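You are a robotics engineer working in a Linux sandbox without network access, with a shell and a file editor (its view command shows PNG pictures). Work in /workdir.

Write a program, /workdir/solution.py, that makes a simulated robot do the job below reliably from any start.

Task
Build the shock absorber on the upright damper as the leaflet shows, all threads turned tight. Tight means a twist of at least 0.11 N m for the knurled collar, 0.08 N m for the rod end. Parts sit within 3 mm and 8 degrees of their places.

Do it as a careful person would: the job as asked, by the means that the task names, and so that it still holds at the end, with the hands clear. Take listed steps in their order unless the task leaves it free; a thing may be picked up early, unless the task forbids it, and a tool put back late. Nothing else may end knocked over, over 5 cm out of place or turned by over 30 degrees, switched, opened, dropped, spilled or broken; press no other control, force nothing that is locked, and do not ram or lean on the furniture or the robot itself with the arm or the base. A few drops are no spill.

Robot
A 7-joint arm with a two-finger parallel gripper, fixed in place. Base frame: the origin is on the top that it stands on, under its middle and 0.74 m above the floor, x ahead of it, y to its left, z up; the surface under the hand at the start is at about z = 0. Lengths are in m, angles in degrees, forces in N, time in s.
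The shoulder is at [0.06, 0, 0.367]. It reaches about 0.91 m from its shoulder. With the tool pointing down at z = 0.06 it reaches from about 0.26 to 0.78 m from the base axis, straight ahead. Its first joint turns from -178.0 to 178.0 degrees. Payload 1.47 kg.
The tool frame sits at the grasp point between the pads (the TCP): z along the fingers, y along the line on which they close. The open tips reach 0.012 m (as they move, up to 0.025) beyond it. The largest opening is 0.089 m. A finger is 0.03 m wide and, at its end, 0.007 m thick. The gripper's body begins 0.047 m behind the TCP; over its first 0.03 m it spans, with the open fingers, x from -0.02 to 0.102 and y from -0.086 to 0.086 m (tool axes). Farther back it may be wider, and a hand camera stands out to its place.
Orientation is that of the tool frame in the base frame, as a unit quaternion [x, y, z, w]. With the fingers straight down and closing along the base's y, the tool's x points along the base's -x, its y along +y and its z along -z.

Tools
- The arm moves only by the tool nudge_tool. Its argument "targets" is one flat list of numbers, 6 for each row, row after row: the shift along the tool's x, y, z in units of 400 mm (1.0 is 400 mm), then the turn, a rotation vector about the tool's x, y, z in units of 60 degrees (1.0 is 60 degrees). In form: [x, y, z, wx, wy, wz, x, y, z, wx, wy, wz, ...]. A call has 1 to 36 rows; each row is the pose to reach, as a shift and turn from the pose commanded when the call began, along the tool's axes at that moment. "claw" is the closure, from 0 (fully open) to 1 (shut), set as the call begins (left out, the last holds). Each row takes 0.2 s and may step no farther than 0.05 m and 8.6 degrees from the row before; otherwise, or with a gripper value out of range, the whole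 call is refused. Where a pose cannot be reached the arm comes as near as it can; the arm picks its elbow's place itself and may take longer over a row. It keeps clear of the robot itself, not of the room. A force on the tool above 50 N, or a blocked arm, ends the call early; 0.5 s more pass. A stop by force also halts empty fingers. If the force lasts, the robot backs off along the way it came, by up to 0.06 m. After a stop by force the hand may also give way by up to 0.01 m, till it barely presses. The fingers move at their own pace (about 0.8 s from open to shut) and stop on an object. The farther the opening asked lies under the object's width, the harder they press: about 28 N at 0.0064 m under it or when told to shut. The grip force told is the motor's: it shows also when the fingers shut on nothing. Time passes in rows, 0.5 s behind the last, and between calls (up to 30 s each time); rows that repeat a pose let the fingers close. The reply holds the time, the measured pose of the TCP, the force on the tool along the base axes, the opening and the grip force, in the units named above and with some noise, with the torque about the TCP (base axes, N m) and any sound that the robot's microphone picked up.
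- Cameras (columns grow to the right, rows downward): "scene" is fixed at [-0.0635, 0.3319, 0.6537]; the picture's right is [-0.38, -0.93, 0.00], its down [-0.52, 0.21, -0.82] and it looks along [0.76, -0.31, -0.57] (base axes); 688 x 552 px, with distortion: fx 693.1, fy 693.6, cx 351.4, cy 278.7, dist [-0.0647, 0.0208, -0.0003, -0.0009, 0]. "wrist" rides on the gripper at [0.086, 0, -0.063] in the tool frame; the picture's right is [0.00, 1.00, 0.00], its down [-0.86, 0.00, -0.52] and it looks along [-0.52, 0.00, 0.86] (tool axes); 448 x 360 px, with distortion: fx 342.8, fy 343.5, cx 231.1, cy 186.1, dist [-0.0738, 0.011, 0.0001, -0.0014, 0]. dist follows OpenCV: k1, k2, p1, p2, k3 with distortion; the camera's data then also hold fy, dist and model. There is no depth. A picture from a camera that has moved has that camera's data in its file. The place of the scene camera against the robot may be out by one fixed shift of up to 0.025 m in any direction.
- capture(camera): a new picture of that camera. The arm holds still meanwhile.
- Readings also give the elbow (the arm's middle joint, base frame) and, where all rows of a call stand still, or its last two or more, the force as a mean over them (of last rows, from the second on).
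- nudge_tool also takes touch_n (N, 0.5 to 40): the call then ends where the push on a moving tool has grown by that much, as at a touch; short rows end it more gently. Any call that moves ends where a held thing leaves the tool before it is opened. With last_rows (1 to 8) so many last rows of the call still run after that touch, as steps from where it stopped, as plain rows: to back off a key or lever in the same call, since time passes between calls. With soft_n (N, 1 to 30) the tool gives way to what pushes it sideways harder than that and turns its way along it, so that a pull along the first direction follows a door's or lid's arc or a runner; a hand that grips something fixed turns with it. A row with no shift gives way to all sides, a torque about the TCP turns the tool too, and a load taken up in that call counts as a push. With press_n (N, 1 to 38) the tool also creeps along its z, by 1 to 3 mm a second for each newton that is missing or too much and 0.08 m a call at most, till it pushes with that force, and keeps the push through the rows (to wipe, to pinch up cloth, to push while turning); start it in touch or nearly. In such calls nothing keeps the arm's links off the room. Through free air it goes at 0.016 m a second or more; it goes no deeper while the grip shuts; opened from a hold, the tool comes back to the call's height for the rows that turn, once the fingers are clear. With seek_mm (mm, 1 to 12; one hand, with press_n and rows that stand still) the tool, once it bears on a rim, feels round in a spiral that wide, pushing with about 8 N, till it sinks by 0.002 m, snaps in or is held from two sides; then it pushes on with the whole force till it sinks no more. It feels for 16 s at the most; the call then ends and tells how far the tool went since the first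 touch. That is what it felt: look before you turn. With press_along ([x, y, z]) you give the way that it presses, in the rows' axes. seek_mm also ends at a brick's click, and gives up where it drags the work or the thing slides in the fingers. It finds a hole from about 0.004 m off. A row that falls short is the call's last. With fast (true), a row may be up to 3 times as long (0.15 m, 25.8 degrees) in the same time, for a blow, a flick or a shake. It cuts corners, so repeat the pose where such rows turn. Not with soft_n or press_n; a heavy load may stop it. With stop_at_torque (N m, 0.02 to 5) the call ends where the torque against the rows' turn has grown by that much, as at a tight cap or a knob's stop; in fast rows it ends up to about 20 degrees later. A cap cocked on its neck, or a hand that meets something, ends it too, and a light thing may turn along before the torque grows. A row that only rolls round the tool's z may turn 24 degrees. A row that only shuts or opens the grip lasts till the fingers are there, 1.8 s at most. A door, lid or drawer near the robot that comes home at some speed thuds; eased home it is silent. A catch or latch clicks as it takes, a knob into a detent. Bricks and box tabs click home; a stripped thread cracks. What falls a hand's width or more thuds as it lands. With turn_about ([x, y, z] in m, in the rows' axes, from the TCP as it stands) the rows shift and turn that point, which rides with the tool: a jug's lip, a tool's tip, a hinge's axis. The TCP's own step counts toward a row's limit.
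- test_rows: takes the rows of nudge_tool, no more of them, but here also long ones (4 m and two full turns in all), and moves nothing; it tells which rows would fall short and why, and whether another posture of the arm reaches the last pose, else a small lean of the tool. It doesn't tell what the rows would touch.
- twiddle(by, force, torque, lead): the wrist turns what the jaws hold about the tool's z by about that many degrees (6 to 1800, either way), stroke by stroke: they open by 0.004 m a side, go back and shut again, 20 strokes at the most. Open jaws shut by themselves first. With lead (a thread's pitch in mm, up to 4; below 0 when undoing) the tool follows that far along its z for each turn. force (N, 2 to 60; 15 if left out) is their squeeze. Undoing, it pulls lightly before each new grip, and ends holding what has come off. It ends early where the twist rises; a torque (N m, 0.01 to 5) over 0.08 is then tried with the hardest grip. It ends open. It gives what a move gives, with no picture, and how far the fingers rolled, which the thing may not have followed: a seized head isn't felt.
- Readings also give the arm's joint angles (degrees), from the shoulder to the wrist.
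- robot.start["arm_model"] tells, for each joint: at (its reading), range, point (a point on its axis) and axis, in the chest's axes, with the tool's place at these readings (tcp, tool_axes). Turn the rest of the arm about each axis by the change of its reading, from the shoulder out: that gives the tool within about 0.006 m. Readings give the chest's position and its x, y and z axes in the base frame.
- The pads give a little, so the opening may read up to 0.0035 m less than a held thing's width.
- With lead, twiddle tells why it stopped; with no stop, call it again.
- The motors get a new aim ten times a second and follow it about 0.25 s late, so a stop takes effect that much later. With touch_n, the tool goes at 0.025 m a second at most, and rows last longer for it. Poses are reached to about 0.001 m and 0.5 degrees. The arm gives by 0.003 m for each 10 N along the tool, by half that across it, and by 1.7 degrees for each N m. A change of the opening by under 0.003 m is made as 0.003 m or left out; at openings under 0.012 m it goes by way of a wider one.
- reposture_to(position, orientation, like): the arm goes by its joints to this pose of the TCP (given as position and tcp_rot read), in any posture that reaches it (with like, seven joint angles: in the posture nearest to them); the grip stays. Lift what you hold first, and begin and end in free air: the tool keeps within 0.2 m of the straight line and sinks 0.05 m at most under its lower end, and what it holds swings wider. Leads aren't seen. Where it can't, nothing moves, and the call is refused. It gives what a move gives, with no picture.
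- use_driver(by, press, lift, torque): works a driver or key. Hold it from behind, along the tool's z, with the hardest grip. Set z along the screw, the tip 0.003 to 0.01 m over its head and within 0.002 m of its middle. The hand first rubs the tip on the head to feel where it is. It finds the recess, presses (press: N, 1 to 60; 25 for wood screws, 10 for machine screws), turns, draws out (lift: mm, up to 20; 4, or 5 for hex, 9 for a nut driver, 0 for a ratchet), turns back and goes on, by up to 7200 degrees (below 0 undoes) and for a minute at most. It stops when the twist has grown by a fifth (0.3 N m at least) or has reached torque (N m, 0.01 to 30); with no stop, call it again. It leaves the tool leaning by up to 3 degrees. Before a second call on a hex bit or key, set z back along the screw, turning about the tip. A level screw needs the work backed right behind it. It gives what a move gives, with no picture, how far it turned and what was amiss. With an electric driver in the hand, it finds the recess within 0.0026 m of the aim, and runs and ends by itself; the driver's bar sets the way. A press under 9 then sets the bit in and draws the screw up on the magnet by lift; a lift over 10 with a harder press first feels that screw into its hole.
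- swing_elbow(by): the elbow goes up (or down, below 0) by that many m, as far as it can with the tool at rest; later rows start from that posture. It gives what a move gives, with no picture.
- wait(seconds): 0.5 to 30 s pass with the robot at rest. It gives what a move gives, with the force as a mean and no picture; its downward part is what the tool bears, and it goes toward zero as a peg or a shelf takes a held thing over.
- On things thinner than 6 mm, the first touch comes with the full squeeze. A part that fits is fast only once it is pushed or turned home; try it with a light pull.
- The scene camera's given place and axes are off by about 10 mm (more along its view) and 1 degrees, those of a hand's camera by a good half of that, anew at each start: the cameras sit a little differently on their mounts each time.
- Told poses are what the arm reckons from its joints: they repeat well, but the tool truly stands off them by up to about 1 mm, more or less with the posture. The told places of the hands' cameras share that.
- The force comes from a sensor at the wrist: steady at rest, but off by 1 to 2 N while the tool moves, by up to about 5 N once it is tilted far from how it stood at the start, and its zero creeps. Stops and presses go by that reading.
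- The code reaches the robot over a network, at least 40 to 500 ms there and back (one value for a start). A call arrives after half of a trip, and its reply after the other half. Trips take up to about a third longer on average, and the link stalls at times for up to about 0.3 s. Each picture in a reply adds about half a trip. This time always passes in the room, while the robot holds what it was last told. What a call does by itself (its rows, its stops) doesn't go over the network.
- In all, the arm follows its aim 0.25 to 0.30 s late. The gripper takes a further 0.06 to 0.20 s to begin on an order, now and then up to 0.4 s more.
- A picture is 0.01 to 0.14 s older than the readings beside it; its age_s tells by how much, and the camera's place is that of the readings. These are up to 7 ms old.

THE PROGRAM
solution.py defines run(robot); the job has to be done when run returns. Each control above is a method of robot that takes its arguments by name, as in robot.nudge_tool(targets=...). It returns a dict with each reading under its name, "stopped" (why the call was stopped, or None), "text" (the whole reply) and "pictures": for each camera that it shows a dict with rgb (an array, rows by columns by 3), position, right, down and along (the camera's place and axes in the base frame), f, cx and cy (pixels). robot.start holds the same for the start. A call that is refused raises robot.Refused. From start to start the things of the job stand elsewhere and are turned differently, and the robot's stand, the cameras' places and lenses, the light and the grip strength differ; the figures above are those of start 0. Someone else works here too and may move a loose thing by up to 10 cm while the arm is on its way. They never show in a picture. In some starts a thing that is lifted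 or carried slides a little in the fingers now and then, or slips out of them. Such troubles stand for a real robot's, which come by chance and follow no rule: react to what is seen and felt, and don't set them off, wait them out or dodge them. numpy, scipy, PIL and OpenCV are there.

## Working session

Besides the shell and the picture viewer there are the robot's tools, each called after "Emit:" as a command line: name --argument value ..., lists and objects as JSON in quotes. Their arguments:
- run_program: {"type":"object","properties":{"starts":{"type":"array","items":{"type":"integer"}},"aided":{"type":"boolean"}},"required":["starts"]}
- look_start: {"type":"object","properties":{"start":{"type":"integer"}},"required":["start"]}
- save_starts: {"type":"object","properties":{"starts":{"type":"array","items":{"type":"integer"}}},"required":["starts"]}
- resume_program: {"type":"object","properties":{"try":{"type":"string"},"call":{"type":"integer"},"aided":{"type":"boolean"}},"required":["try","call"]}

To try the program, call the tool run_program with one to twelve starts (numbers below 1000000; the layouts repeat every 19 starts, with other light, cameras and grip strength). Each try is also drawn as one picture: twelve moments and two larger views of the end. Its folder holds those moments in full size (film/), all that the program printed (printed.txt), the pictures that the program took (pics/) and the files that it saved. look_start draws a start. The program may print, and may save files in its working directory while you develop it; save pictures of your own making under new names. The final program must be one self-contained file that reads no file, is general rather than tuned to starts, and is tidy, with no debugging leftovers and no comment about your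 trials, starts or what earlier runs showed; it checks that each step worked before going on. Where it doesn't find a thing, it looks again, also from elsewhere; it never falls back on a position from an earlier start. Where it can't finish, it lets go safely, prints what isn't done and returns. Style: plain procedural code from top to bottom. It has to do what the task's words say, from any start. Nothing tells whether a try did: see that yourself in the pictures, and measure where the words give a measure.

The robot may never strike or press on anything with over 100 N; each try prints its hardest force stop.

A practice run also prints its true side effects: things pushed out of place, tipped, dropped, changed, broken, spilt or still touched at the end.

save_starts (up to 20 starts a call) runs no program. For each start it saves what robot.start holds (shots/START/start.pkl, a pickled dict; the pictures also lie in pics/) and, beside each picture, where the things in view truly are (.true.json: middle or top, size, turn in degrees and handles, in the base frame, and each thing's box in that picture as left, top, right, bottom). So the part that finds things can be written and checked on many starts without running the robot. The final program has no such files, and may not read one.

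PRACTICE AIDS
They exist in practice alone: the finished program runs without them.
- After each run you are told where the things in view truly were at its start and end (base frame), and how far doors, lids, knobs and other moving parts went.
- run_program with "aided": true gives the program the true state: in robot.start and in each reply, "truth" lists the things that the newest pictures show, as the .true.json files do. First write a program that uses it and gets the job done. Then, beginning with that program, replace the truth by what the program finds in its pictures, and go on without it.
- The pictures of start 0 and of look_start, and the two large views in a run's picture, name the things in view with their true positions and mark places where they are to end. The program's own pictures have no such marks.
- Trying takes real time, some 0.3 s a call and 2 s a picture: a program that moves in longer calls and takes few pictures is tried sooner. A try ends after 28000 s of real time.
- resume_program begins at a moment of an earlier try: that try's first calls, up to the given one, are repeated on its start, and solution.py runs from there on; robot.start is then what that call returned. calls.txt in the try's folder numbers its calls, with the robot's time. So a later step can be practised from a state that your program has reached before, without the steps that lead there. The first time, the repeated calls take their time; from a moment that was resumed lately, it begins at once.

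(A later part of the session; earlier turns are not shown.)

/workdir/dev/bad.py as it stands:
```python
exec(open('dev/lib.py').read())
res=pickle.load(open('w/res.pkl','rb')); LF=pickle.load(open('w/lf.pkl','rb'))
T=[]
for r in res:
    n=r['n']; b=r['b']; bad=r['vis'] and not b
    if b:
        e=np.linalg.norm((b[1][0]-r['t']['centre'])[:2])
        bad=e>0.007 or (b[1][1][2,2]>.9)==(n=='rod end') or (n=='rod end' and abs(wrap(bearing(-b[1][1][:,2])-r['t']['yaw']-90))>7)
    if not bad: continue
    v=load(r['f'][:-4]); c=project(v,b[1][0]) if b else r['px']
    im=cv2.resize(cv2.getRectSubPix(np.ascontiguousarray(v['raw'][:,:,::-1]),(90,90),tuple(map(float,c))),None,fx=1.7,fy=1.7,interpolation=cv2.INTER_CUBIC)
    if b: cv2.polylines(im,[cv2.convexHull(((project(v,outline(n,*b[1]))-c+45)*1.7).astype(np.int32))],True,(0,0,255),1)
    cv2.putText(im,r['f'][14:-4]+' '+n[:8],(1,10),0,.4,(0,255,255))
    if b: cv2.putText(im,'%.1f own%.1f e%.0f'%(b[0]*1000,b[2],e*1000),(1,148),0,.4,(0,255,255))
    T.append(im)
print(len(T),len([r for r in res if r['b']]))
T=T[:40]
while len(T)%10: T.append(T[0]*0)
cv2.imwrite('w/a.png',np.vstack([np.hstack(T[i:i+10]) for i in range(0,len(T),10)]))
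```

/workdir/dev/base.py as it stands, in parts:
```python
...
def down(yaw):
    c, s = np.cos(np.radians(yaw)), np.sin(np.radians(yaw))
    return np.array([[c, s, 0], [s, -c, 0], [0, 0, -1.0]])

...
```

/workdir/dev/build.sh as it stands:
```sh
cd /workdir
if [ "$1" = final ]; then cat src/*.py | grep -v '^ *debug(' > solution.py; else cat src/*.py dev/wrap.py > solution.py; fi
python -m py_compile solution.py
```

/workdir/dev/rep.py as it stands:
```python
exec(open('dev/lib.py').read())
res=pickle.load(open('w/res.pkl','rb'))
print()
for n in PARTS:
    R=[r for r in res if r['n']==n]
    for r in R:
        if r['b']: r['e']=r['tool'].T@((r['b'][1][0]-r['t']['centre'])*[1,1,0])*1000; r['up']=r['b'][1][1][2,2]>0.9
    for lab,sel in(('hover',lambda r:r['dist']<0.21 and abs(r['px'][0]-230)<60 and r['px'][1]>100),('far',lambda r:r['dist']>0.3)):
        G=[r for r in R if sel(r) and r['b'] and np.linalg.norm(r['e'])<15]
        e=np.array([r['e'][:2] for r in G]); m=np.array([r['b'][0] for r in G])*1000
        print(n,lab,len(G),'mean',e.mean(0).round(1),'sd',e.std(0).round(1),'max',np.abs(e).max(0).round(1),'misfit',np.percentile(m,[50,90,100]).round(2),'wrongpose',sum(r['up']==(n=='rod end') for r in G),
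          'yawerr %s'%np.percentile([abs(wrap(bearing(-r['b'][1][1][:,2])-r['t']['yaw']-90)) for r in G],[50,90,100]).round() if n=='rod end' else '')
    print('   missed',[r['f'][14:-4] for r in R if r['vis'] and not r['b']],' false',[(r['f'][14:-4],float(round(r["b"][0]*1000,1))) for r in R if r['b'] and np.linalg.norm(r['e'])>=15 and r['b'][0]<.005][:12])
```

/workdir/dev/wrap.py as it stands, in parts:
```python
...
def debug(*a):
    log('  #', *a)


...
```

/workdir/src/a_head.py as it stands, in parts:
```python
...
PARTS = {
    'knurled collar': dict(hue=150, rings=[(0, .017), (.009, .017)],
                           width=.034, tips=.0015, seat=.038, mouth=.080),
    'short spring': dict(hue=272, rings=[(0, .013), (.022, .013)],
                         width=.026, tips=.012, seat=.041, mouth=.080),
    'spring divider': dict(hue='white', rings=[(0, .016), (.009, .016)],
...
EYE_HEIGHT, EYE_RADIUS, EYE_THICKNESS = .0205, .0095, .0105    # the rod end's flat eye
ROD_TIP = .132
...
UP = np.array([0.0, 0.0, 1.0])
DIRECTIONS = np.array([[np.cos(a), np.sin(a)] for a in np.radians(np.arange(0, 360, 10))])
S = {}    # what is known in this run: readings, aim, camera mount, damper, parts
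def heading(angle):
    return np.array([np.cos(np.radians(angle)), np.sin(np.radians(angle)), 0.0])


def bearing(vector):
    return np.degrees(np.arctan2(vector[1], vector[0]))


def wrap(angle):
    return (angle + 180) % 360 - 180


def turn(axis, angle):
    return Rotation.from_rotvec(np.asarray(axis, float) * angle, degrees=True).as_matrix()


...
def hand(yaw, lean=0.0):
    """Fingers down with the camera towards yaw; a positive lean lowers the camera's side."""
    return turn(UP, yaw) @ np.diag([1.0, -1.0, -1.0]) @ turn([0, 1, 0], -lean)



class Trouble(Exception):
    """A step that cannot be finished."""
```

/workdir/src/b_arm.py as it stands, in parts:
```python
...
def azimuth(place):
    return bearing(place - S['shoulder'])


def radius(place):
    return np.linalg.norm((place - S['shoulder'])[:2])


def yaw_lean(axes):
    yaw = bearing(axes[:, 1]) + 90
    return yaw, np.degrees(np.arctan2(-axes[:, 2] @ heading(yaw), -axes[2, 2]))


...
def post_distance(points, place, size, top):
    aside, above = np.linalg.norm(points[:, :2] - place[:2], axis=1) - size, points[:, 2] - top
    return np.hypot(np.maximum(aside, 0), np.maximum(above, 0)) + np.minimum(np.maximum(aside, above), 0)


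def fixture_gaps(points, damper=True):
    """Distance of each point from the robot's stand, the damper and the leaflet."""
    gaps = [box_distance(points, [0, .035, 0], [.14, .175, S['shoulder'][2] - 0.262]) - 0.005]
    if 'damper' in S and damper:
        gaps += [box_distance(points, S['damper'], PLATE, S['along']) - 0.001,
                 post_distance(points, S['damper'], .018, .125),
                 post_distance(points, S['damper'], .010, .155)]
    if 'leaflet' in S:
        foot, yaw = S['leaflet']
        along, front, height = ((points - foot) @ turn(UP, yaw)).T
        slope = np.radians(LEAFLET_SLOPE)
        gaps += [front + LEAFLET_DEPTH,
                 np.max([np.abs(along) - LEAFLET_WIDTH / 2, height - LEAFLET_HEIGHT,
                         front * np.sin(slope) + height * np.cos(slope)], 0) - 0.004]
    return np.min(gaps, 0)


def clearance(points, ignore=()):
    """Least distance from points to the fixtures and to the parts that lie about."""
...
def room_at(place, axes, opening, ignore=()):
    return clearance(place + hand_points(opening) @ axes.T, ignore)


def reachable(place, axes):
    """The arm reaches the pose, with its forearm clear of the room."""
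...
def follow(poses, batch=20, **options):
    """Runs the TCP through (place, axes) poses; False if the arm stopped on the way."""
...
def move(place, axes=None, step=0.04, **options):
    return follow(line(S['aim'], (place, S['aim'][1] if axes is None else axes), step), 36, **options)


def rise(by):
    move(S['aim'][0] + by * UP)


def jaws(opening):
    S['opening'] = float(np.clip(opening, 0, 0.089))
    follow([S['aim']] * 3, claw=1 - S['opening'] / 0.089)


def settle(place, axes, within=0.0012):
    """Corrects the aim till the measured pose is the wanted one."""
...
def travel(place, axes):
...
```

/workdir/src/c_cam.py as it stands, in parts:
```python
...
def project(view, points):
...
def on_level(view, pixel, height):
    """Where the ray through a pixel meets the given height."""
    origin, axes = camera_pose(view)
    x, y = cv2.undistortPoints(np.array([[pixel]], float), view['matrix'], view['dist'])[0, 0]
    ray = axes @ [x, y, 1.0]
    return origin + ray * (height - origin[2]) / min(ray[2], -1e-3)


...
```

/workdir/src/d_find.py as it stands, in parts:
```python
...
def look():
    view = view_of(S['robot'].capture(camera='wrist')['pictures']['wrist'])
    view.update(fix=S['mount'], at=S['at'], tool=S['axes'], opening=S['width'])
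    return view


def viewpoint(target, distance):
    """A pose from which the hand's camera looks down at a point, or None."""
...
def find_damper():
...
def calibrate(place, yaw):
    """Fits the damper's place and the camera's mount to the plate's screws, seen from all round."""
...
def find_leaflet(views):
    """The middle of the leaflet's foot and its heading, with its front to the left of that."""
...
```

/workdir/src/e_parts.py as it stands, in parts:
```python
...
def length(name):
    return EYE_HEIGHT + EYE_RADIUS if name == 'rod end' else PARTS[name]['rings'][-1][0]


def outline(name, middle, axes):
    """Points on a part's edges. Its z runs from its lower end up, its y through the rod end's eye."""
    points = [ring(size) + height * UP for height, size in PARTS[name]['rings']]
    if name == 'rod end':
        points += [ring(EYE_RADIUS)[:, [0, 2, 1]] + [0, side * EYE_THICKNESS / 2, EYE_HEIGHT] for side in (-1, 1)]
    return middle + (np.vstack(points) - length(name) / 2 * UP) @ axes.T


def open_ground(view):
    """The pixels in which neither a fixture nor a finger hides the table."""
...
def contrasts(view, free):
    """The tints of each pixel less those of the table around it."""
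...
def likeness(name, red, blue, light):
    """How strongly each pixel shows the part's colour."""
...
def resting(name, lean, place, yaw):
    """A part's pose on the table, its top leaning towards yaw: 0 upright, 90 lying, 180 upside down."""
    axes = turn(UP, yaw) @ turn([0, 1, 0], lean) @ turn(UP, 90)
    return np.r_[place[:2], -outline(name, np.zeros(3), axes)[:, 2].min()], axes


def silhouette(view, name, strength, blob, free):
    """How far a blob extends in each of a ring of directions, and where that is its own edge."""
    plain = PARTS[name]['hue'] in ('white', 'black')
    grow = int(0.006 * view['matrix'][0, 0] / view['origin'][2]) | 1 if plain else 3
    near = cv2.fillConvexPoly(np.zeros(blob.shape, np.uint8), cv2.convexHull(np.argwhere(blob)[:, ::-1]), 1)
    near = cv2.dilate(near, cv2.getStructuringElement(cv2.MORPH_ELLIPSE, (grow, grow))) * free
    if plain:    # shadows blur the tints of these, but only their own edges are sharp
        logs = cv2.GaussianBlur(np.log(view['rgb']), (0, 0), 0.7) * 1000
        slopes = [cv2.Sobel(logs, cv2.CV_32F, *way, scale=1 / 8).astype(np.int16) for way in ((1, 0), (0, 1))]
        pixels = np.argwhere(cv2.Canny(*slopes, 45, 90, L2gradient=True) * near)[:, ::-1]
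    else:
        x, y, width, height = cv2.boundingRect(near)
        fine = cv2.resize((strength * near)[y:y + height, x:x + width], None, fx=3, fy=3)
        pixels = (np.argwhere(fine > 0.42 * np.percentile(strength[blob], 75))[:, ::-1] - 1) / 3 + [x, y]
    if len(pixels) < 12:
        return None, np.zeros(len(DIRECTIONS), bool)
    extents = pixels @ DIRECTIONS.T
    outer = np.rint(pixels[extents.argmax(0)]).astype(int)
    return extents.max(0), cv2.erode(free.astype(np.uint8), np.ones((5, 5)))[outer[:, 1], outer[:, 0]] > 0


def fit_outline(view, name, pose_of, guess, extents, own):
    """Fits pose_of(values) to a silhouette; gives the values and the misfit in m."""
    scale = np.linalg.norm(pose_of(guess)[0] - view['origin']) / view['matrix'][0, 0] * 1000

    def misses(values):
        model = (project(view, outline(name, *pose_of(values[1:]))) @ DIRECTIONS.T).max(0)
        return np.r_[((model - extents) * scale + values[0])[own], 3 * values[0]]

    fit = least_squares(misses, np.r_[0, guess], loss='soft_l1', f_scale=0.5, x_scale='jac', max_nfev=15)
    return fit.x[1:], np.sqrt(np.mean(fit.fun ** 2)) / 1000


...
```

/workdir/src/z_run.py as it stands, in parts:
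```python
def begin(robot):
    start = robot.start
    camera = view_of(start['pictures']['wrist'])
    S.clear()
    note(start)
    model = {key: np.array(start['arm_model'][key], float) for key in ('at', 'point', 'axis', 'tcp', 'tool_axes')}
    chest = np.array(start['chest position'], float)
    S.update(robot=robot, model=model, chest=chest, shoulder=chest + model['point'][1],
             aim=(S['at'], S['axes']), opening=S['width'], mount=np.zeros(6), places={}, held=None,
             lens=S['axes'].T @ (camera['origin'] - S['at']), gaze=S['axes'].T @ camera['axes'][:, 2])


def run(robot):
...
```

View /workdir/w/a.png

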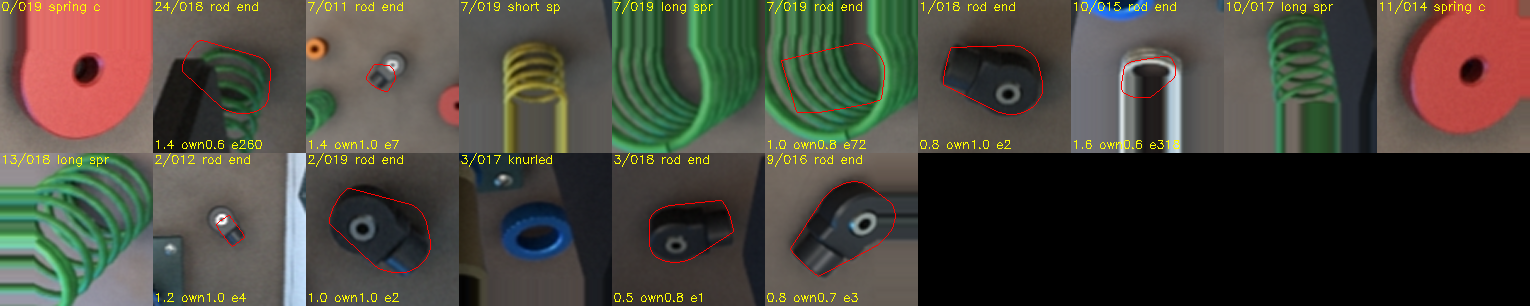

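```bash
cd /workdir && python - <<'E'
s=open('src/e_parts.py').read()
s=s.replace("""        pixels = np.argwhere(cv2.Canny(*slopes, 45, 90, L2gradient=True) * near)[:, ::-1]""",
"""        least = max(50, 7 * np.median(np.abs(slopes[0][free])))
        pixels = np.argwhere(cv2.Canny(*slopes, least, 2 * least, L2gradient=True) * near)[:, ::-1]""")
old=s[s.index("def fit_outline"):]
new='''def fit_outline(view, name, pose_of, guess, extents, own, boss=None):
    """Fits pose_of(values) to a silhouette; gives the values and the misfit in m."""
    scale = np.linalg.norm(pose_of(guess)[0] - view['origin']) / view['matrix'][0, 0] * 1000

    def misses(values):
        middle, axes = pose_of(values[1:])
        model = (project(view, outline(name, middle, axes)) @ DIRECTIONS.T).max(0)
        result = [((model - extents) * scale + values[0])[own], 3 * values[:1]]
        if boss is not None:
            eye = middle + axes[:, 2] * (EYE_HEIGHT - length(name) / 2) + EYE_THICKNESS / 2 * UP
            result += 4 * [(project(view, eye) - boss) * scale]
        return np.concatenate(result)

    fit = least_squares(misses, np.r_[0, guess], loss='soft_l1', f_scale=0.5, x_scale='jac', max_nfev=15)
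    return fit.x[1:], np.sqrt(np.mean(fit.fun ** 2)) / 1000


def spot_boss(light, blob, pixel):
    """The pixel in the middle of the bright ring on the rod end's eye."""
    reach = int(0.0055 / pixel) + 1
    distance = np.hypot(*np.mgrid[-reach:reach + 1, -reach:reach + 1]) * pixel
    bright, dark = np.exp(-((distance - 0.0028) / 0.001) ** 2), np.exp(-((distance - 0.0052) / 0.001) ** 2)
    response = cv2.filter2D(light, -1, bright / bright.sum() - dark / dark.sum())
    near = cv2.dilate(blob.astype(np.uint8), np.ones((reach + 2, reach + 2)))
    return np.array(cv2.minMaxLoc(response, near)[3], float)


def spot_part(view, name, free, colours):
    """The best match for a loose part in a view: (misfit, pose, share of its outline seen), or None."""
    strength = likeness(name, *colours).astype(np.float32) * free
    joined = cv2.morphologyEx((strength > 0.2).astype(np.uint8), cv2.MORPH_CLOSE, np.ones((7, 7)))
    count, labels, stats, middles = cv2.connectedComponentsWithStats(joined)
    across = max(length(name), PARTS[name]['width'])
    stances = [(0, 0), (90, 0), (90, 60), (90, 120)]
    if name == 'rod end':
        stances = [(0, 0), (0, 90), (94, 0), (94, 90), (94, 180), (94, 270)]
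    best = None
    for k in range(1, count):
        place = on_level(view, middles[k], length(name) / 2 if name != 'rod end' else 0.006)
        pixel = np.linalg.norm(place - view['origin']) / view['matrix'][0, 0]
        blob = (labels == k) & (strength > 0.2)
        if not 0.4 * across < stats[k, 2:4].max() * pixel < 2.2 * across or np.percentile(strength[blob], 75) < 0.3:
            continue
        extents, own = silhouette(view, name, strength, blob, free)
        for lean, yaw in stances if own.mean() > 0.6 else ():
            boss = spot_boss(colours[2], blob, pixel) if lean == 94 else None
            values, misfit = fit_outline(view, name, lambda v: resting(name, lean, v, v[2]),
                                         np.r_[place[:2], yaw], extents, own, boss)
            misfit += 0.3 * pixel * (lean == 90) + 0.001 * (1 - own.mean())
            if misfit < 0.0012 + 0.7 * pixel and (best is None or misfit < best[0]):
                best = misfit, resting(name, lean, values, values[2]), own.mean()
    return best


def spot_parts(view, names):
    """The matches of the named parts in a view; the coloured ones come first and hide what is behind."""
    free = open_ground(view)
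    colours, found = contrasts(view, free), {}
    taken = (np.hypot(*colours[:2]) > 0.55) & free
    taken = cv2.morphologyEx(taken.astype(np.uint8), cv2.MORPH_OPEN, np.ones((2, 2)))
    for name in sorted(names, key=lambda name: {'white': 1, 'black': 2}.get(PARTS[name]['hue'], 0)):
        plain = PARTS[name]['hue'] in ('white', 'black')
        match = spot_part(view, name, free & ~(plain & (cv2.dilate(taken, np.ones((7, 7))) > 0)), colours)
        if match:
            found[name] = match
            cv2.fillConvexPoly(taken, cv2.convexHull(project(view, outline(name, *match[1])).astype(np.int32)), 1)
    return found
'''
s=s.replace(old,new)
open('src/e_parts.py','w').write(s)
E
time OMP_NUM_THREADS=1 python dev/t.py; python dev/rep.py | grep -A2 -E 'rod end hover|divider hover'; python dev/bad.py;  sed -n 1,14p runs/007_start0/printed.txt | cut -c1-200; cat dev/e4.py dev/e10.py
```

```text
spring divider hover 9 mean [-0.5 -0.2] sd [0.7 0.7] max [1.8 1.9] misfit [0.21 0.24 0.24] wrongpose 0 
spring divider far 32 mean [-2.2 -1.4] sd [2.  1.1] max [6.1 3.1] misfit [0.63 0.94 1.19] wrongpose 0 
   missed []  false []
--
rod end hover 12 mean [0.1 0.1] sd [0.6 1. ] max [1.  2.1] misfit [0.46 0.9  0.99] wrongpose 0 yawerr [1. 5. 9.]
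rod end far 32 mean [-1.  -0.8] sd [1.6 1.4] max [4.7 4.7] misfit [0.5  1.35 1.55] wrongpose 3 yawerr [  1.   4. 179.]
   missed ['13/015']  false [('7/019', 1.6)]
15 390
repost [ 12.   7.   0. 113.  -0.  60. -78.] -> [0.5498, 0.1001, 0.3001] [8.1, 7.4, 3.6, 112.6, -0.6, 60.3, -78.1] None 4.9
go [0.582 0.12  0.06 ] err [-0.3  0.7  0.2] [-0.16  0.    0.16] F [0.2, -0.2, 0.2] T [0.04, 0.04, 0.0] w 0.0501 0.0 None t 7.1
go [0.582  0.12   0.0265] err [-0.2  0.  -0.4] [-0.   -0.16  0.16] F [0.2, 0.0, 0.3] T [0.01, 0.02, 0.0] w 0.0501 0.0 None t 8.4
go [0.582  0.12   0.0265] err [ 0.1  0.1 -0.2] [-0.   -0.16  0.16] F [0.0, -0.1, 0.1] T [0.02, 0.01, 0.0] w 0.0333 28.0 None t 10.0
go [0.582 0.12  0.175] err [ 0.1 -0.4  0.4] [-0.   -0.16  0.16] F [0.1, 0.1, 0.1] T [-0.02, 0.01, 0.0] w 0.0333 27.7 None t 11.7
go [ 0.5645 -0.0192  0.175 ] err [-0.5  0.5 -0.2] [-0.   -0.16  0.16] F [0.0, 0.4, 0.0] T [-0.04, 0.0, 0.0] w 0.0333 28.0 None t 13.1
go [ 0.5645 -0.0192  0.125 ] err [ 0.6 -0.3  0.2] [-0.   -0.16  0.  ] F [0.2, -0.2, 0.1] T [0.03, 0.01, 0.0] w 0.0333 27.8 None t 14.1
go [ 0.5645 -0.0192  0.091 ] err [ 0.1  0.  -0.1] [-0.08 -0.08  0.08] F [0.3, -0.2, 0.0] T [0.02, 0.0, 0.01] w 0.0333 27.8 None t 16.6
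   truth knurled collar [0.564, -0.02, 0.069] -12.0 0 [0.065, 0.074]
go [ 0.5645 -0.0192  0.091 ] err [0.1 0.  0. ] [-0.08 -0.08  0.08] F [0.0, -0.1, 0.4] T [0.02, 0.0, 0.0] w 0.0504 0.1 None t 18.5
   truth knurled collar [0.565, -0.02, 0.043] -19.0 0 [0.038, 0.047]
[[ 5.67736370e-17  1.00000000e+00 -2.29380383e-17]
 [ 9.27183855e-01 -6.12323400e-17 -3.74606593e-01]
 [-3.74606593e-01  0.00000000e+00 -9.27183855e-01]]
D = np.array([0.5645, -0.0192, 0])
def run(robot):
    begin(robot)
    crep([0.55, 0.1, 0.30], down(90))
    cgo([0.582, 0.12, 0.06], claw=claw(0.05))
    cgo([0.582, 0.12, 0.0265], step=0.01)
    grip(0.02)
    snap('g0')
    cgo([0.582, 0.12, 0.175])
    cgo(D + [0, 0, 0.175])
    snap('g1')
    cgo(D + [0, 0, 0.125])
    snap('g2')
    cgo(D + [0, 0, 0.091], step=0.004, touch_n=4)
    snap('g3')
    truth('knurled collar')
    grip(0.05)
    snap('g4')
    truth('knurled collar')
    R = lean(90, 22)
    print(R)
    G = np.array([-0.005, 0, 0.016])
    cgo(D + [0, 0, 0.07] - R @ G, R)
    cgo(D + [0, 0, 0.0445] - R @ G, R, step=0.004, touch_n=4)
    snap('g5'); snap('s5', 'scene')
    for k in range(3):
        turn(D, 60 if k == 0 else 120)
        grip(0.02)
        for j in range(4):
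            r = turn(D, -30, stop_at_torque=0.08)
            if r['stopped']:
                break
        print(r['text'])
        truth('knurled collar')
        snap('h%d' % k)
        if r['stopped']:
            break
        grip(0.046)
D = np.array([0.5652, -0.0195, 0])
def run(robot):
    begin(robot)
    S['cp'], S['cR'] = S['p'].copy(), S['R'].copy()
    c = np.array([0.44, 0.1255, 0])
    crep(c + [0, 0, 0.1], down(91))
    cgo(c + [0, 0, 0.06])
    cgo(c + [0, 0, 0.039], step=0.01)
    grip(0.008)
    snap('t0')
    cgo(c + [0, 0, 0.19])
    cgo(D + [0, 0, 0.19], down(120))
    cgo(D + [0, 0, 0.177])
    snap('t1')
    truth('rod end')
    cgo(D + [0, 0, 0.160], step=0.001, touch_n=2)
    snap('t2')
    truth('rod end')
    for k in range(3):
        for j in range(6):
            turn(D, -30, rate=10, press_n=3, stop_at_torque=0.08)
            S['cp'][2] = S['p'][2]
        truth('rod end')
        grip(0.035)
        truth('rod end')
        snap('t3%d' % k)
        turn(D, 180, rate=20)
        grip(0.008)
real	0m51.815s
user	0m52.104s
sys	0m0.532s
```

```bash
cd /workdir && grep -E '^turn|truth' runs/015_start0/printed.txt | cut -c1-175 | tail -28; grep -E '^turn' runs/009_start0/printed.txt | cut -c1-140 | tail -24; head -16 runs/014_start0/printed.txt | cut -c1-200
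```

```text
turn -180 yaw 43.7 err [0. 0. 0.] z 0.1585 F [-1.0, 0.0, 0.1] T [-0.14, -0.05, -0.08] tz -0.080 w 0.0101 stopped in row 25: the torque grew by the amount asked; the commanded 
   truth rod end [0.565, -0.02, 0.138] -136.0 0 [0.123, 0.153]
turn -2 yaw 41.9 err [ 0. -0.  0.] z 0.1585 F [-0.5, 0.1, 0.2] T [-0.13, 0.0, 0.08] tz 0.080 w 0.0101 None t 551.2 None
   truth rod end [0.565, -0.02, 0.138] -138.0 0 [0.123, 0.153]
turn -2 yaw 40.0 err [ 0. -0.  0.] z 0.1585 F [-0.4, 0.7, 0.0] T [-0.14, -0.05, 0.1] tz 0.100 w 0.0101 None t 552.2 None
   truth rod end [0.565, -0.02, 0.138] -139.0 0 [0.123, 0.153]
turn -2 yaw 38.1 err [ 0. -0.  0.] z 0.1585 F [-0.2, 0.8, 0.0] T [-0.1, -0.01, 0.14] tz 0.140 w 0.0101 None t 553.1 None
   truth rod end [0.565, -0.02, 0.138] -141.0 0 [0.123, 0.153]
turn -2 yaw 35.7 err [0.  0.1 0. ] z 0.1585 F [0.0, 0.7, 0.1] T [-0.09, 0.03, 0.15] tz 0.150 w 0.0101 None t 553.9 None
   truth rod end [0.565, -0.02, 0.138] -143.0 0 [0.123, 0.153]
turn -2 yaw 34.0 err [0.  0.1 0. ] z 0.1585 F [-0.3, 0.5, 0.3] T [-0.1, -0.03, 0.15] tz 0.150 w 0.0104 None t 554.8 None
   truth rod end [0.565, -0.02, 0.138] -145.0 0 [0.123, 0.153]
turn -2 yaw 32.0 err [0.  0.1 0. ] z 0.1585 F [-0.1, 0.5, 0.3] T [-0.13, -0.01, 0.15] tz 0.150 w 0.0104 None t 555.7 None
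   truth rod end [0.565, -0.02, 0.138] -147.0 0 [0.123, 0.153]
turn -2 yaw 30.0 err [0. 0. 0.] z 0.1585 F [-0.3, 0.6, -0.1] T [-0.13, -0.03, 0.14] tz 0.140 w 0.0104 None t 556.6 None
   truth rod end [0.565, -0.02, 0.138] -149.0 0 [0.123, 0.153]
turn -2 yaw 28.0 err [0. 0. 0.] z 0.1585 F [-0.2, 0.9, 0.1] T [-0.14, -0.02, 0.19] tz 0.190 w 0.0104 None t 557.4 None
   truth rod end [0.565, -0.02, 0.138] -151.0 0 [0.123, 0.153]
turn -2 yaw 26.1 err [0.  0.1 0. ] z 0.1585 F [0.3, 0.8, 0.0] T [-0.1, 0.0, 0.34] tz 0.340 w 0.0109 None t 558.8 None
   truth rod end [0.565, -0.02, 0.138] -151.0 0 [0.123, 0.153]
   truth rod end [0.565, -0.02, 0.138] -151.0 0 [0.123, 0.153]
turn -5 yaw 34.9 err [0.6 0.4 0.2] z 0.0527 F [1.6, 0.9, -0.4] T [0.18, -0.07, 0.01] tz 0.008 w 0.0339 None t 201.1 None
turn -5 yaw 30.1 err [ 0.6  0.2 -0.2] z 0.0523 F [2.7, 0.6, -0.4] T [0.18, -0.13, 0.03] tz 0.021 w 0.0339 None t 201.9 None
turn 120 yaw 150.1 err [-0.7  0.9  0.9] z 0.0534 F [-0.2, 1.0, -0.4] T [-0.16, -0.03, -0.05] tz -0.059 w 0.0459 None t 206.9 None
turn -5 yaw 145.2 err [ 0.1 -0.5  0.4] z 0.0533 F [1.7, -2.0, -0.4] T [-0.14, -0.07, 0.05] tz 0.058 w 0.0339 None t 209.2 None
turn -5 yaw 140.0 err [ 0.1 -0.4  0.5] z 0.0534 F [0.3, -1.6, -0.3] T [-0.17, 0.02, 0.05] tz 0.061 w 0.0339 None t 210.0 None
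turn -5 yaw 135.1 err [-0.8 -0.3  0.7] z 0.0536 F [0.8, -0.5, -0.4] T [-0.18, 0.04, 0.05] tz 0.048 w 0.0336 None t 210.9 None
turn -5 yaw 129.8 err [-0.5  0.2  0.5] z 0.0534 F [-1.1, -0.9, -0.4] T [-0.1, -0.05, -0.03] tz -0.014 w 0.0333 None t 211.7 None
turn -5 yaw 125.1 err [-0.6 -0.1  0.3] z 0.0532 F [-0.8, -1.7, -0.3] T [-0.06, -0.02, 0.13] tz 0.148 w 0.0328 None t 212.5 None
turn -5 yaw 120.3 err [-0.4 -0.1  0.6] z 0.0534 F [-0.5, -2.5, -0.2] T [-0.07, 0.01, 0.17] tz 0.189 w 0.0328 None t 213.4 None
turn -5 yaw 115.5 err [-0.6  0.2  0.6] z 0.0534 F [-1.1, -2.2, 0.0] T [-0.08, -0.02, 0.34] tz 0.362 w 0.0328 None t 214.3 None
turn -5 yaw 110.7 err [-0.6  0.7  0.7] z 0.0535 F [-2.4, -1.9, 0.9] T [-0.11, 0.11, 0.37] tz 0.404 w 0.0336 None t 215.1 None
turn -5 yaw 105.4 err [-0.7  0.9  0.6] z 0.0534 F [-2.1, -0.3, -0.3] T [-0.03, 0.04, 0.3] tz 0.325 w 0.0339 None t 216.0 None
turn -5 yaw 99.9 err [-0.2 -0.6  0.6] z 0.0534 F [-2.7, -0.6, -0.2] T [0.02, 0.0, 0.16] tz 0.188 w 0.0339 None t 217.0 None
turn -5 yaw 94.9 err [-0.5 -0.1  0.6] z 0.0533 F [-2.1, -1.4, 0.0] T [-0.02, 0.01, 0.1] tz 0.124 w 0.0336 None t 217.8 None
turn -5 yaw 89.7 err [-0.4  1.1  0.7] z 0.0534 F [-2.6, 1.5, 0.5] T [0.01, -0.03, -0.03] tz -0.000 w 0.0333 None t 218.8 None
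turn -5 yaw 85.2 err [-0.3 -0.2  0.7] z 0.0534 F [-2.1, -0.6, -0.6] T [0.01, 0.01, 0.29] tz 0.311 w 0.0328 None t 219.6 None
turn -5 yaw 80.5 err [-0.3 -0.1  0.6] z 0.0533 F [-0.5, -2.4, -0.3] T [0.02, 0.12, 0.4] tz 0.402 w 0.0336 None t 220.5 None
turn -5 yaw 75.7 err [-0.1  1.2  0.7] z 0.0533 F [-2.0, 1.5, -0.7] T [0.07, 0.05, 0.21] tz 0.237 w 0.0336 None t 222.1 None
turn -5 yaw 70.1 err [-0.4 -0.1  0.8] z 0.0534 F [-2.0, 0.2, -0.3] T [0.14, 0.01, 0.17] tz 0.190 w 0.0339 None t 223.0 None
turn -5 yaw 64.9 err [-0.8 -0.9  1.1] z 0.0537 F [-4.3, -0.2, -0.3] T [0.05, -0.06, 0.1] tz 0.137 w 0.0336 None t 224.0 None
turn -5 yaw 60.1 err [-0.4 -0.7  1.4] z 0.054 F [-2.7, -0.1, -0.5] T [0.06, 0.01, -0.02] tz 0.002 w 0.0333 None t 224.9 None
turn -5 yaw 55.4 err [-0.1  0.2  1.3] z 0.0539 F [-3.0, 0.2, -0.7] T [0.1, 0.03, 0.34] tz 0.368 w 0.0328 None t 225.8 None
turn -5 yaw 50.8 err [0.2 0.5 1.7] z 0.0542 F [-2.3, 1.1, -0.8] T [0.11, -0.01, 0.38] tz 0.407 w 0.0333 None t 226.7 None
turn -5 yaw 45.3 err [-0.5 -0.6  1.8] z 0.0543 F [-3.0, 0.7, -0.3] T [0.17, 0.03, 0.26] tz 0.286 w 0.0339 None t 227.6 None
turn -180 yaw -60.1 err [ 0.3  0.4 -0.1] z 0.1603 F [-0.2, 1.6, -0.4] T [-0.02, -0.1, 0.01] tz 0.011 w 0.0188 None t 430.9 None
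   truth rod end [0.565, -0.02, 0.141] -152.0 0 [0.126, 0.156]
go [ 0.5654 -0.0199  0.1604] err [ 0.3  0.4 -0.1] [-0.04  0.16 -0.1 ] F [-0.5, 0.8, -0.5] T [-0.12, -0.06, 0.01] w 0.0344 0.0 None t 432.7
turn 180 yaw 120.1 err [0.4 0.3 0. ] z 0.1604 F [-0.3, 0.9, -0.5] T [-0.15, -0.04, 0.02] tz 0.020 w 0.0344 None t 435.2 None
go [ 0.565  -0.0191  0.1604] err [0.3 0.1 0. ] [-0.31 -0.08  0.1 ] F [-1.6, 0.2, -0.3] T [-0.15, -0.11, 0.0] w 0.0188 27.7 None t 436.8
turn -180 yaw -60.1 err [-0.   0.2  0.2] z 0.1601 F [0.8, 3.0, -0.4] T [-0.05, -0.08, 0.01] tz 0.011 w 0.0188 None t 444.8 None
   truth rod end [0.565, -0.02, 0.141] 29.0 0 [0.126, 0.155]
go [ 0.5654 -0.0199  0.1599] err [-0.   0.3  0.2] [-0.3   0.17 -0.1 ] F [-0.5, 0.7, -0.2] T [-0.11, -0.08, 0.0] w 0.0353 0.0 None t 446.5
turn 180 yaw 120.2 err [-0.4 -0.3 -0.7] z 0.1592 F [-0.6, 0.5, -0.7] T [-0.06, -0.09, 0.0] tz -0.000 w 0.0353 None t 448.9 None
go [ 0.565  -0.0191  0.1599] err [ 0.3 -0.2  0.3] [-0.11 -0.2   0.16] F [-0.9, 0.5, 0.1] T [-0.11, -0.08, 0.0] w 0.0188 24.1 None t 450.5
turn -180 yaw -59.9 err [-0.1  0.5  0.3] z 0.1597 F [0.5, 2.3, 2.4] T [-0.08, -0.06, 0.02] tz 0.020 w 0.0188 None t 458.1 None
   truth rod end [0.565, -0.02, 0.14] -151.0 0 [0.125, 0.155]
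go [ 0.5654 -0.0199  0.1594] err [ 0.1  0.4 -0.4] [ 0.1  -0.06 -0.  ] F [-0.3, 0.9, -0.3] T [-0.14, -0.05, 0.01] w 0.0344 0.1 None t 459.5
turn 180 yaw 119.9 err [ 0.   0.7 -0.5] z 0.1589 F [-0.3, 0.7, -0.4] T [-0.09, -0.04, 0.0] tz 0.000 w 0.0344 None t 462.1 None
go [ 0.565  -0.0191  0.1594] err [ 0.   0.2 -0.4] [-0.41 -0.03 -0.1 ] F [-0.1, 1.0, -0.2] T [-0.14, -0.03, 0.02] w 0.0188 23.2 None t 463.6
turn -180 yaw -60.1 err [ 0.3  0.4 -0.3] z 0.1586 F [-0.1, 1.1, -0.6] T [-0.01, -0.09, 0.02] tz 0.021 w 0.0188 None t 468.9 None
```

```bash
cd /workdir && python - <<'E'
s=open('src/b_arm.py').read()
s=s.replace("""                 post_distance(points, S['damper'], .018, .125),
                 post_distance(points, S['damper'], .010, .155)]""","""                 post_distance(points, S['damper'], .014, .084),
                 post_distance(points, S['damper'], .004, ROD_TIP)]
        gaps += [post_distance(points, S['damper'], max(PARTS[name]['width'] / 2, EYE_RADIUS) + .001,
                               PARTS[name]['seat'] + length(name)) for name in S['fitted']]""")
open('src/b_arm.py','w').write(s)
E
cat > src/f_handle.py <<'E'


def scan():
    """Takes a picture and updates the places of the loose parts in it."""
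    loose = [name for name in PARTS if name not in S['fitted'] and name != S['held']]
    view = look()
    found = spot_parts(view, loose)
    for name, (misfit, pose, share) in found.items():
        known = S['places'].get(name)
        if known is None or share > 0.85 or np.linalg.norm(known[0] - pose[0]) > 0.01:
            S['places'][name] = pose
    debug('scan', {n: (np.round(m[1][0] * 1000, 1).tolist(), round(m[1][1][2, 2], 1), round(m[0] * 1000, 1), round(m[2], 1)) for n, m in found.items()})
    return view, found


def overviews(spots):
    """Moves the camera over the table, to spots given as (along, in front of) the damper."""
    for along, front in spots:
        target = S['damper'] + turn(UP, S['leaflet'][1] if 'leaflet' in S else S['along']) @ [along, front, 0]
        target += (np.clip(radius(target), 0.22, 0.75) - radius(target)) * heading(azimuth(target))
        pose = viewpoint(target, 0.44)
        if pose is not None:
            travel(*pose)
            yield


def survey():
    views = [look() for _ in overviews([(0.2, 0), (0, 0), (-0.2, 0)])]
    S['leaflet'] = find_leaflet(views)
    best = {}
    for view in views:
        for name, match in spot_parts(view, PARTS).items():
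            if name not in best or match[0] < best[name][0]:
                best[name] = match
    S['places'] = {name: match[1] for name, match in best.items()}
    debug('survey', {n: (np.round(m[1][0] * 1000, 1).tolist(), round(m[1][1][2, 2], 1), round(m[0] * 1000, 1), round(m[2], 1)) for n, m in best.items()})


def search(name):
    """Looks for a part from above, first round its last place and then all over the table."""
    last = S['places'].pop(name, (S['damper'], None))[0]
    near = turn(UP, S['leaflet'][1]).T @ (last - S['damper'])
    jaws(0.089)
    for _ in overviews([near[:2], (0, .1), (.2, .05), (-.2, .05), (-.1, -.05), (.1, -.05), (.35, -.05), (.3, .15)]):
        if name in scan()[1]:
            return True
    return False


# ---------------------------------------------------------------- handling the parts

def upright(name):
    return S['places'][name][1][2, 2] > 0.9


def grip_width(name):
    return 2 * EYE_RADIUS if name == 'rod end' and not upright(name) else PARTS[name]['width']


def grip_pose(name, yaw, lean):
    """The TCP's pose for taking a part from the table, with the fingertips just clear of it."""
    middle, axes = S['places'][name]
    tool = hand(yaw, lean)
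    if upright(name):
        offset = 0.007 * np.sign(lean)
        height = PARTS[name]['tips'] + (0.0155 - abs(offset)) * abs(np.sin(np.radians(lean)))
        return np.r_[middle[:2], height] - tool @ [offset, 0, 0.025], tool
    if name == 'rod end':
        middle = middle + (EYE_HEIGHT - length(name) / 2) * axes[:, 2]
    height = max(0.0015, middle[2] - 0.008) + 0.0155 * abs(np.sin(np.radians(lean)))
    return np.r_[middle[:2], height] - tool @ [0, 0, 0.025], tool


def above(pose, height=0.065):
    return pose[0] + height * UP, pose[1]


def plan_grip(name, leans):
    """The roomiest of the ways to take a part that the arm can reach: (yaw, lean, opening), or None."""
    middle, axes = S['places'][name]
    yaws = azimuth(middle) + np.arange(-140, 141, 10)
    if name == 'rod end' or not upright(name):
        yaws = bearing(axes[:, 0] if upright(name) else axes[:, 2]) + np.array([0, 180])
    options = []
    for yaw, lean, slack in itertools.product(yaws, leans, (0.016, 0.008)):
        pose, opening = grip_pose(name, yaw, lean), grip_width(name) + slack
        room = min(room_at(*above(pose, height), opening, [name]) for height in (0, 0.03, 0.065))
        if room > 0.0015:
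            cost = abs(lean) / 4000 + abs(wrap(yaw - azimuth(middle))) / 30000 - slack / 2 - min(room, 0.012)
            options.append((cost, yaw, lean, opening))
    for _, yaw, lean, opening in sorted(options):
        pose = grip_pose(name, yaw, lean)
        if reachable(*pose) and reachable(*above(pose)) and reachable(*above(pose, 0.17)):
            return yaw, lean, opening
    return None


def inspect(name):
    """Brings the hand over a part and measures it there; gives the way to take it, or None."""
    for _ in range(8):
        if name not in S['places'] and not search(name):
            break
        before = S['places'][name]
        way = plan_grip(name, [0]) or plan_grip(name, [-10, 10, -20, 20, -30, 30])
        debug('way', name, way)
        if way is None:
            if not search(name):
                break
            continue
        travel(*above(grip_pose(name, *way[:2])))
        jaws(max(way[2], 0.05) if room_at(*S['aim'], max(way[2], 0.05)) > 0.005 else way[2])
        if name not in scan()[1]:
            search(name)
            continue
        middle, axes = S['places'][name]
        again = plan_grip(name, [way[1]])
        if again and np.linalg.norm(middle - before[0]) < 0.012 and abs(axes[2, 2] - before[1][2, 2]) < 0.5:
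            return again
    raise Trouble('the %s was not found within reach' % name)


def holding():
    return abs(S['width'] - S['gripped']) < 0.003


def take(name, pose, opening):
    """Closes on a part that has just been measured and lifts it; False if it isn't in the jaws."""
    jaws(opening)
    travel(*above(pose, 0.02))
    if not move(*pose, step=0.004, touch_n=4):
        if S['at'][2] > pose[0][2] + 0.002:
            rise(0.05)
            return False
        move(pose[0] + 0.001 * UP, pose[1])
    width = grip_width(name)
    jaws(width - 0.009)
    middle, axes = S['places'].pop(name)
    S['hold'] = S['axes'].T @ (middle - S['at']) * [1, 0, 1], S['axes'].T @ axes
    S['held'], S['gripped'] = name, S['width']
    if abs(S['width'] - width) > 0.0035:
        let_go(opening)
        return False
    look()
    rise(0.06)
    return True


def let_go(opening):
    """Opens the jaws where they are and lifts them clear."""
    name, (middle, axes) = S['held'], S['hold']
    S['places'][name], S['held'] = (S['at'] + S['axes'] @ middle, S['axes'] @ axes), None
    jaws(opening)
    rise(0.06)


def carrying(place, tool):
    """The TCP's pose that puts the lowest point of the held part at a place, under its middle."""
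    body = outline(S['held'], *S['hold']) @ tool.T
    return place - np.r_[(tool @ S['hold'][0])[:2], body[:, 2].min()], tool


def set_down(place, tool):
    pose = carrying(place, tool)
    travel(*above(pose, 0.04))
    move(*above(pose, 0.008))
    move(*above(pose, -0.003), step=0.001, touch_n=2)
    let_go(S['gripped'] + 0.014)


def free_spots():
    """Bare places in front of the damper that the arm reaches well, the roomiest first."""
    spots = [S['damper'] + turn(UP, S['leaflet'][1]) @ [along, front, 0]
             for along in np.arange(-.21, .22, .03) for front in (0, .03, .06, .09, .12)]
    spots = [spot for spot in spots if 0.36 < radius(spot) < 0.56]
    return sorted(spots, key=lambda spot: 0.1 * np.linalg.norm(spot - S['damper']) - min(clearance(spot[None]), 0.085))


def tipping(name, middle, yaw):
    """The hand's poses before and after it turns a lying part upright; the lower end points to yaw."""
    slope = 94 if name == 'rod end' else 90
    first, second = hand(yaw, -52), hand(yaw, slope - 52)
    back = min(0.0075, length(name) / 4)
    corner = np.r_[middle[:2], 0.0012] - back * heading(yaw)
    pick = corner - first @ [-0.015, 0, 0.025]
    lower = middle + length(name) / 2 * heading(yaw)
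    return (pick, first), (middle * [1, 1, 0] + second @ first.T @ (pick - lower), second)


def can_tip(name, middle, yaw):
    poses = [above(pose, height) for pose in tipping(name, middle, yaw) for height in (0, 0.05)]
    return (all(room_at(*pose, grip_width(name) + 0.016, [name]) > 0.01 for pose in poses)
            and all(reachable(*pose) for pose in poses))


def stand_up(name, way):
    """Turns a lying part upright where it is, or first lays it where there is room for that."""
    middle, axes = S['places'][name]
    ends = [bearing(-axes[:, 2])] + [bearing(axes[:, 2])] * (name not in ('rod end', 'spring cup'))
    for yaw in ends:
        if can_tip(name, middle, yaw):
            first, second = tipping(name, middle, yaw)
            if yaw != ends[0]:
                S['places'][name] = middle, turn(UP, 180) @ axes
            if take(name, first, grip_width(name) + 0.016):
                set_down(middle * [1, 1, 0], second[1])
            return
    for spot, side in itertools.product(free_spots()[:12], (-90, 90, -60, 60, -120, 120)):
        yaw = azimuth(spot) + side
        tool = turn(UP, yaw - ends[0]) @ hand(*way[:2])
        if can_tip(name, spot + middle[2] * UP, yaw) and reachable(spot + 0.03 * UP, tool):
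            if take(name, grip_pose(name, *way[:2]), way[2]):
                set_down(spot, tool)
            return
    raise Trouble('there is no room to stand the %s up' % name)


def fetch(name):
    """Ends with the part held upright in a hand that points straight down."""
    for _ in range(10):
        way = inspect(name)
        if not upright(name):
            stand_up(name, way)
        elif take(name, grip_pose(name, *way[:2]), way[2]):
            if way[1] == 0:
                return
            spot = free_spots()[0]
            set_down(spot, hand(azimuth(spot), way[1]))
    raise Trouble('the %s could not be picked up' % name)
E
cat > src/g_build.py <<'E'


# ---------------------------------------------------------------- building

def outward():
    """The heading of the plate's long side, away from the robot."""
    return S['along'] + 180 * (abs(wrap(S['along'] - azimuth(S['damper']))) > 90)


def put_on(name):
    """Lowers the held part over the rod and lets it go there; False if it did not get on."""
    part = PARTS[name]
    tool = hand(outward())
    top = carrying(S['damper'] + (ROD_TIP + 0.012) * UP, tool)
    travel(*top)
    look()
    if not holding():
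        S['held'] = None
        return False
    settle(*top, within=0.0007)
    lowest = max(carrying(S['damper'] + (part['seat'] - 0.001) * UP, tool)[0][2], ROD_TIP - 0.043)
    move(np.r_[top[0][:2], lowest], tool, step=0.004, touch_n=3)
    depth = S['at'][2] - top[0][2] + ROD_TIP + 0.012
    debug('depth', name, depth, 'seat', part['seat'])
    if depth > part['mouth'] - 0.003:
        raise Trouble('the %s does not go on' % name)
    S['held'] = None
    S['fitted'].append(name)
    jaws(S['gripped'] + 0.014)
    if name != 'rod end':
        move(S['damper'] + 0.19 * UP)
        look()
    return True


def twist():
    """The torque with which the damper resists a clockwise turn."""
    return S['torque'][2] + np.cross(S['at'] - S['damper'], S['force'])[2]


def screw(name, pose_at, yaw, span, pitch, turns, tight, gap):
    """Turns a part clockwise, stroke by stroke between the yaws of span, till it is tight."""
    turned = 0.0

    def sweep(by, step, **options):
        count = int(abs(by) / step) + 1
        feed = pitch / 360 * (S['opening'] < PARTS[name]['width'])
        return follow([pose_at(yaw + share * by, min(turned, 360 * turns) * pitch / 360 - share * by * feed)
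                       for share in np.arange(1, count + 1) / count], 36 if step < 6 else 8, **options)

    while turned < 360 * (turns + 1.5):
        idle = twist()
        jaws(PARTS[name]['width'] - 0.009)
        if abs(S['width'] - PARTS[name]['width']) > 0.0035:
            raise Trouble('the %s is not between the jaws' % name)
        creep = 0
        while yaw > span[1] + 0.5 or twist() - idle > 0.4 * tight and yaw > span[1] - 20:
            by = -2 if creep or yaw <= span[1] + 0.5 else span[1] - yaw
            stopped = not sweep(by, 4.5, **({} if by == -2 else dict(stop_at_torque=0.45 * tight)))
            if stopped:
                by, creep = wrap(yaw_lean(S['axes'])[0] - yaw - by / 2) + by / 2, 4
            yaw, turned = yaw + by, turned - by
            creep = max(creep - 1, int(twist() - idle > 0.4 * tight))
            debug('twist', round(twist() - idle, 3), 'turned', round(turned), 'yaw', round(yaw - outward()))
            if twist() - idle >= tight:
                held = twist()
                jaws(gap)
                debug('tight', name, held - twist(), turned, yaw - outward())
                return
        jaws(gap)
        sweep(span[0] - yaw, 8 if name != 'rod end' else 20)
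        yaw = span[0]
    raise Trouble('the %s does not come tight' % name)


def tighten_collar():
    name, lean, pad = 'knurled collar', 22, np.array([-0.005, 0, 0.016])
    middle = S['damper'] + (PARTS[name]['seat'] + length(name) / 2) * UP

    def pose_at(yaw, sunk):
        return middle - sunk * UP - hand(yaw, lean) @ pad, hand(yaw, lean)

    for towards in S['leaflet'][1] + 90 + np.array([-45, -30, -60, -15, 0, -75, 30, 45, 60]):
        poses = [pose_at(towards + side, 0.006) for side in (-80, -60, -30, 0, 30, 60)]
        if all(room_at(*pose, 0.046, ['damper']) > 0.004 and reachable(*pose) for pose in poses):
            break
    else:
        raise Trouble('there is no room to turn the collar')
    jaws(0.05)
    start = pose_at(towards + 60, 0)
    travel(*above(start, 0.12))
    move(*above(start, 0.02))
    if not move(*start, step=0.004, touch_n=5):
        raise Trouble('the fingers do not get round the collar')
    screw(name, pose_at, towards + 60, (towards + 60, towards - 60), 0.0015, 4, 0.22, 0.046)
    rise(0.14)
    look()


def tighten_rod_end():
    start = S['aim'][0]

    def pose_at(yaw, sunk):
        return start - sunk * UP, hand(yaw)

    screw('rod end', pose_at, outward(), (outward() + 90, outward() - 90), 0.0008, 6, 0.17, 0.035)
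    rise(0.07)
    look()
E
python - <<'E'
s=open('/workdir/src/z_run.py').read()
s=s[:s.index("def run(robot)")].replace("places={}, held=None,","places={}, held=None, fitted=[],")+'''def run(robot):
    begin(robot)
    try:
        calibrate(*find_damper())
        survey()
        for name in PARTS:
            for _ in range(5):
                fetch(name)
                if put_on(name):
                    break
            else:
                raise Trouble('the %s could not be put on' % name)
            if name == 'knurled collar':
                tighten_collar()
        tighten_rod_end()
        print('The shock absorber is built.')
    except Trouble as trouble:
        print('Not finished:', trouble)
'''
open('/workdir/src/z_run.py','w').write(s)
E
sh dev/build.sh
```

```text
(no output)
```

Emit:
run_program --starts '[0,1]' --aided true

```text
start 0: the program ran to its end; ended at 377 s after 228 calls; force stops 0; side effects: none; picture: runs/020_start0/film.png
truly, at the start (base frame, m): short spring middle [0.599, -0.086, 0.011], turned 87.0 degrees; spring divider middle [0.512, 0.079, 0.005], turned -142.0 degrees; bump stop middle [0.387, 0.057, 0.007], turned 68.0 degrees; long spring middle [0.672, 0.147, 0.024], turned 160.0 degrees; spring cup middle [0.676, 0.072, 0.006], turned 105.0 degrees; knurled collar middle [0.582, 0.12, 0.005], turned -11.0 degrees; rod end middle [0.456, 0.036, 0.006], turned -103.0 degrees; leaflet middle [0.531, -0.219, 0.133], turned -180.0 degrees
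truly, at the end (base frame, m): short spring middle [0.565, -0.02, 0.052], turned 10.0 degrees; spring divider middle [0.565, -0.02, 0.065], turned -154.0 degrees; bump stop middle [0.565, -0.02, 0.088], turned 66.0 degrees; long spring middle [0.565, -0.02, 0.09], turned 146.0 degrees; spring cup middle [0.565, -0.02, 0.116], turned 101.0 degrees; knurled collar middle [0.565, -0.02, 0.037], turned -19.0 degrees; rod end middle [0.456, 0.036, 0.006], turned -103.0 degrees; leaflet middle [0.531, -0.219, 0.133], turned -180.0 degrees
Not finished: the rod end was not found within reach

start 1: the program ran to its end; ended at 411 s after 224 calls; force stops 0; side effects: none; picture: runs/020_start1/film.png
truly, at the start (base frame, m): short spring middle [0.351, 0.485, 0.011], turned 167.0 degrees; spring divider middle [0.335, 0.292, 0.005], turned -108.0 degrees; bump stop middle [0.418, 0.459, 0.007], turned -56.0 degrees; long spring middle [0.323, 0.416, 0.024], turned 158.0 degrees; spring cup middle [0.289, 0.508, 0.006], turned -48.0 degrees; knurled collar middle [0.528, 0.557, 0.005], turned -14.0 degrees; rod end middle [0.475, 0.483, 0.006], turned 24.0 degrees; leaflet middle [0.542, 0.232, 0.133], turned -135.0 degrees
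truly, at the end (base frame, m): short spring middle [0.413, 0.386, 0.052], turned 147.0 degrees; spring divider middle [0.413, 0.386, 0.065], turned -72.0 degrees; bump stop middle [0.414, 0.385, 0.088], turned -125.0 degrees; long spring middle [0.413, 0.386, 0.09], turned 154.0 degrees; knurled collar middle [0.414, 0.385, 0.037], turned -12.0 degrees; rod end middle [0.475, 0.483, 0.006], turned 24.0 degrees; leaflet middle [0.542, 0.232, 0.133], turned -135.0 degrees
Not finished: there is no room to stand the rod end up
```

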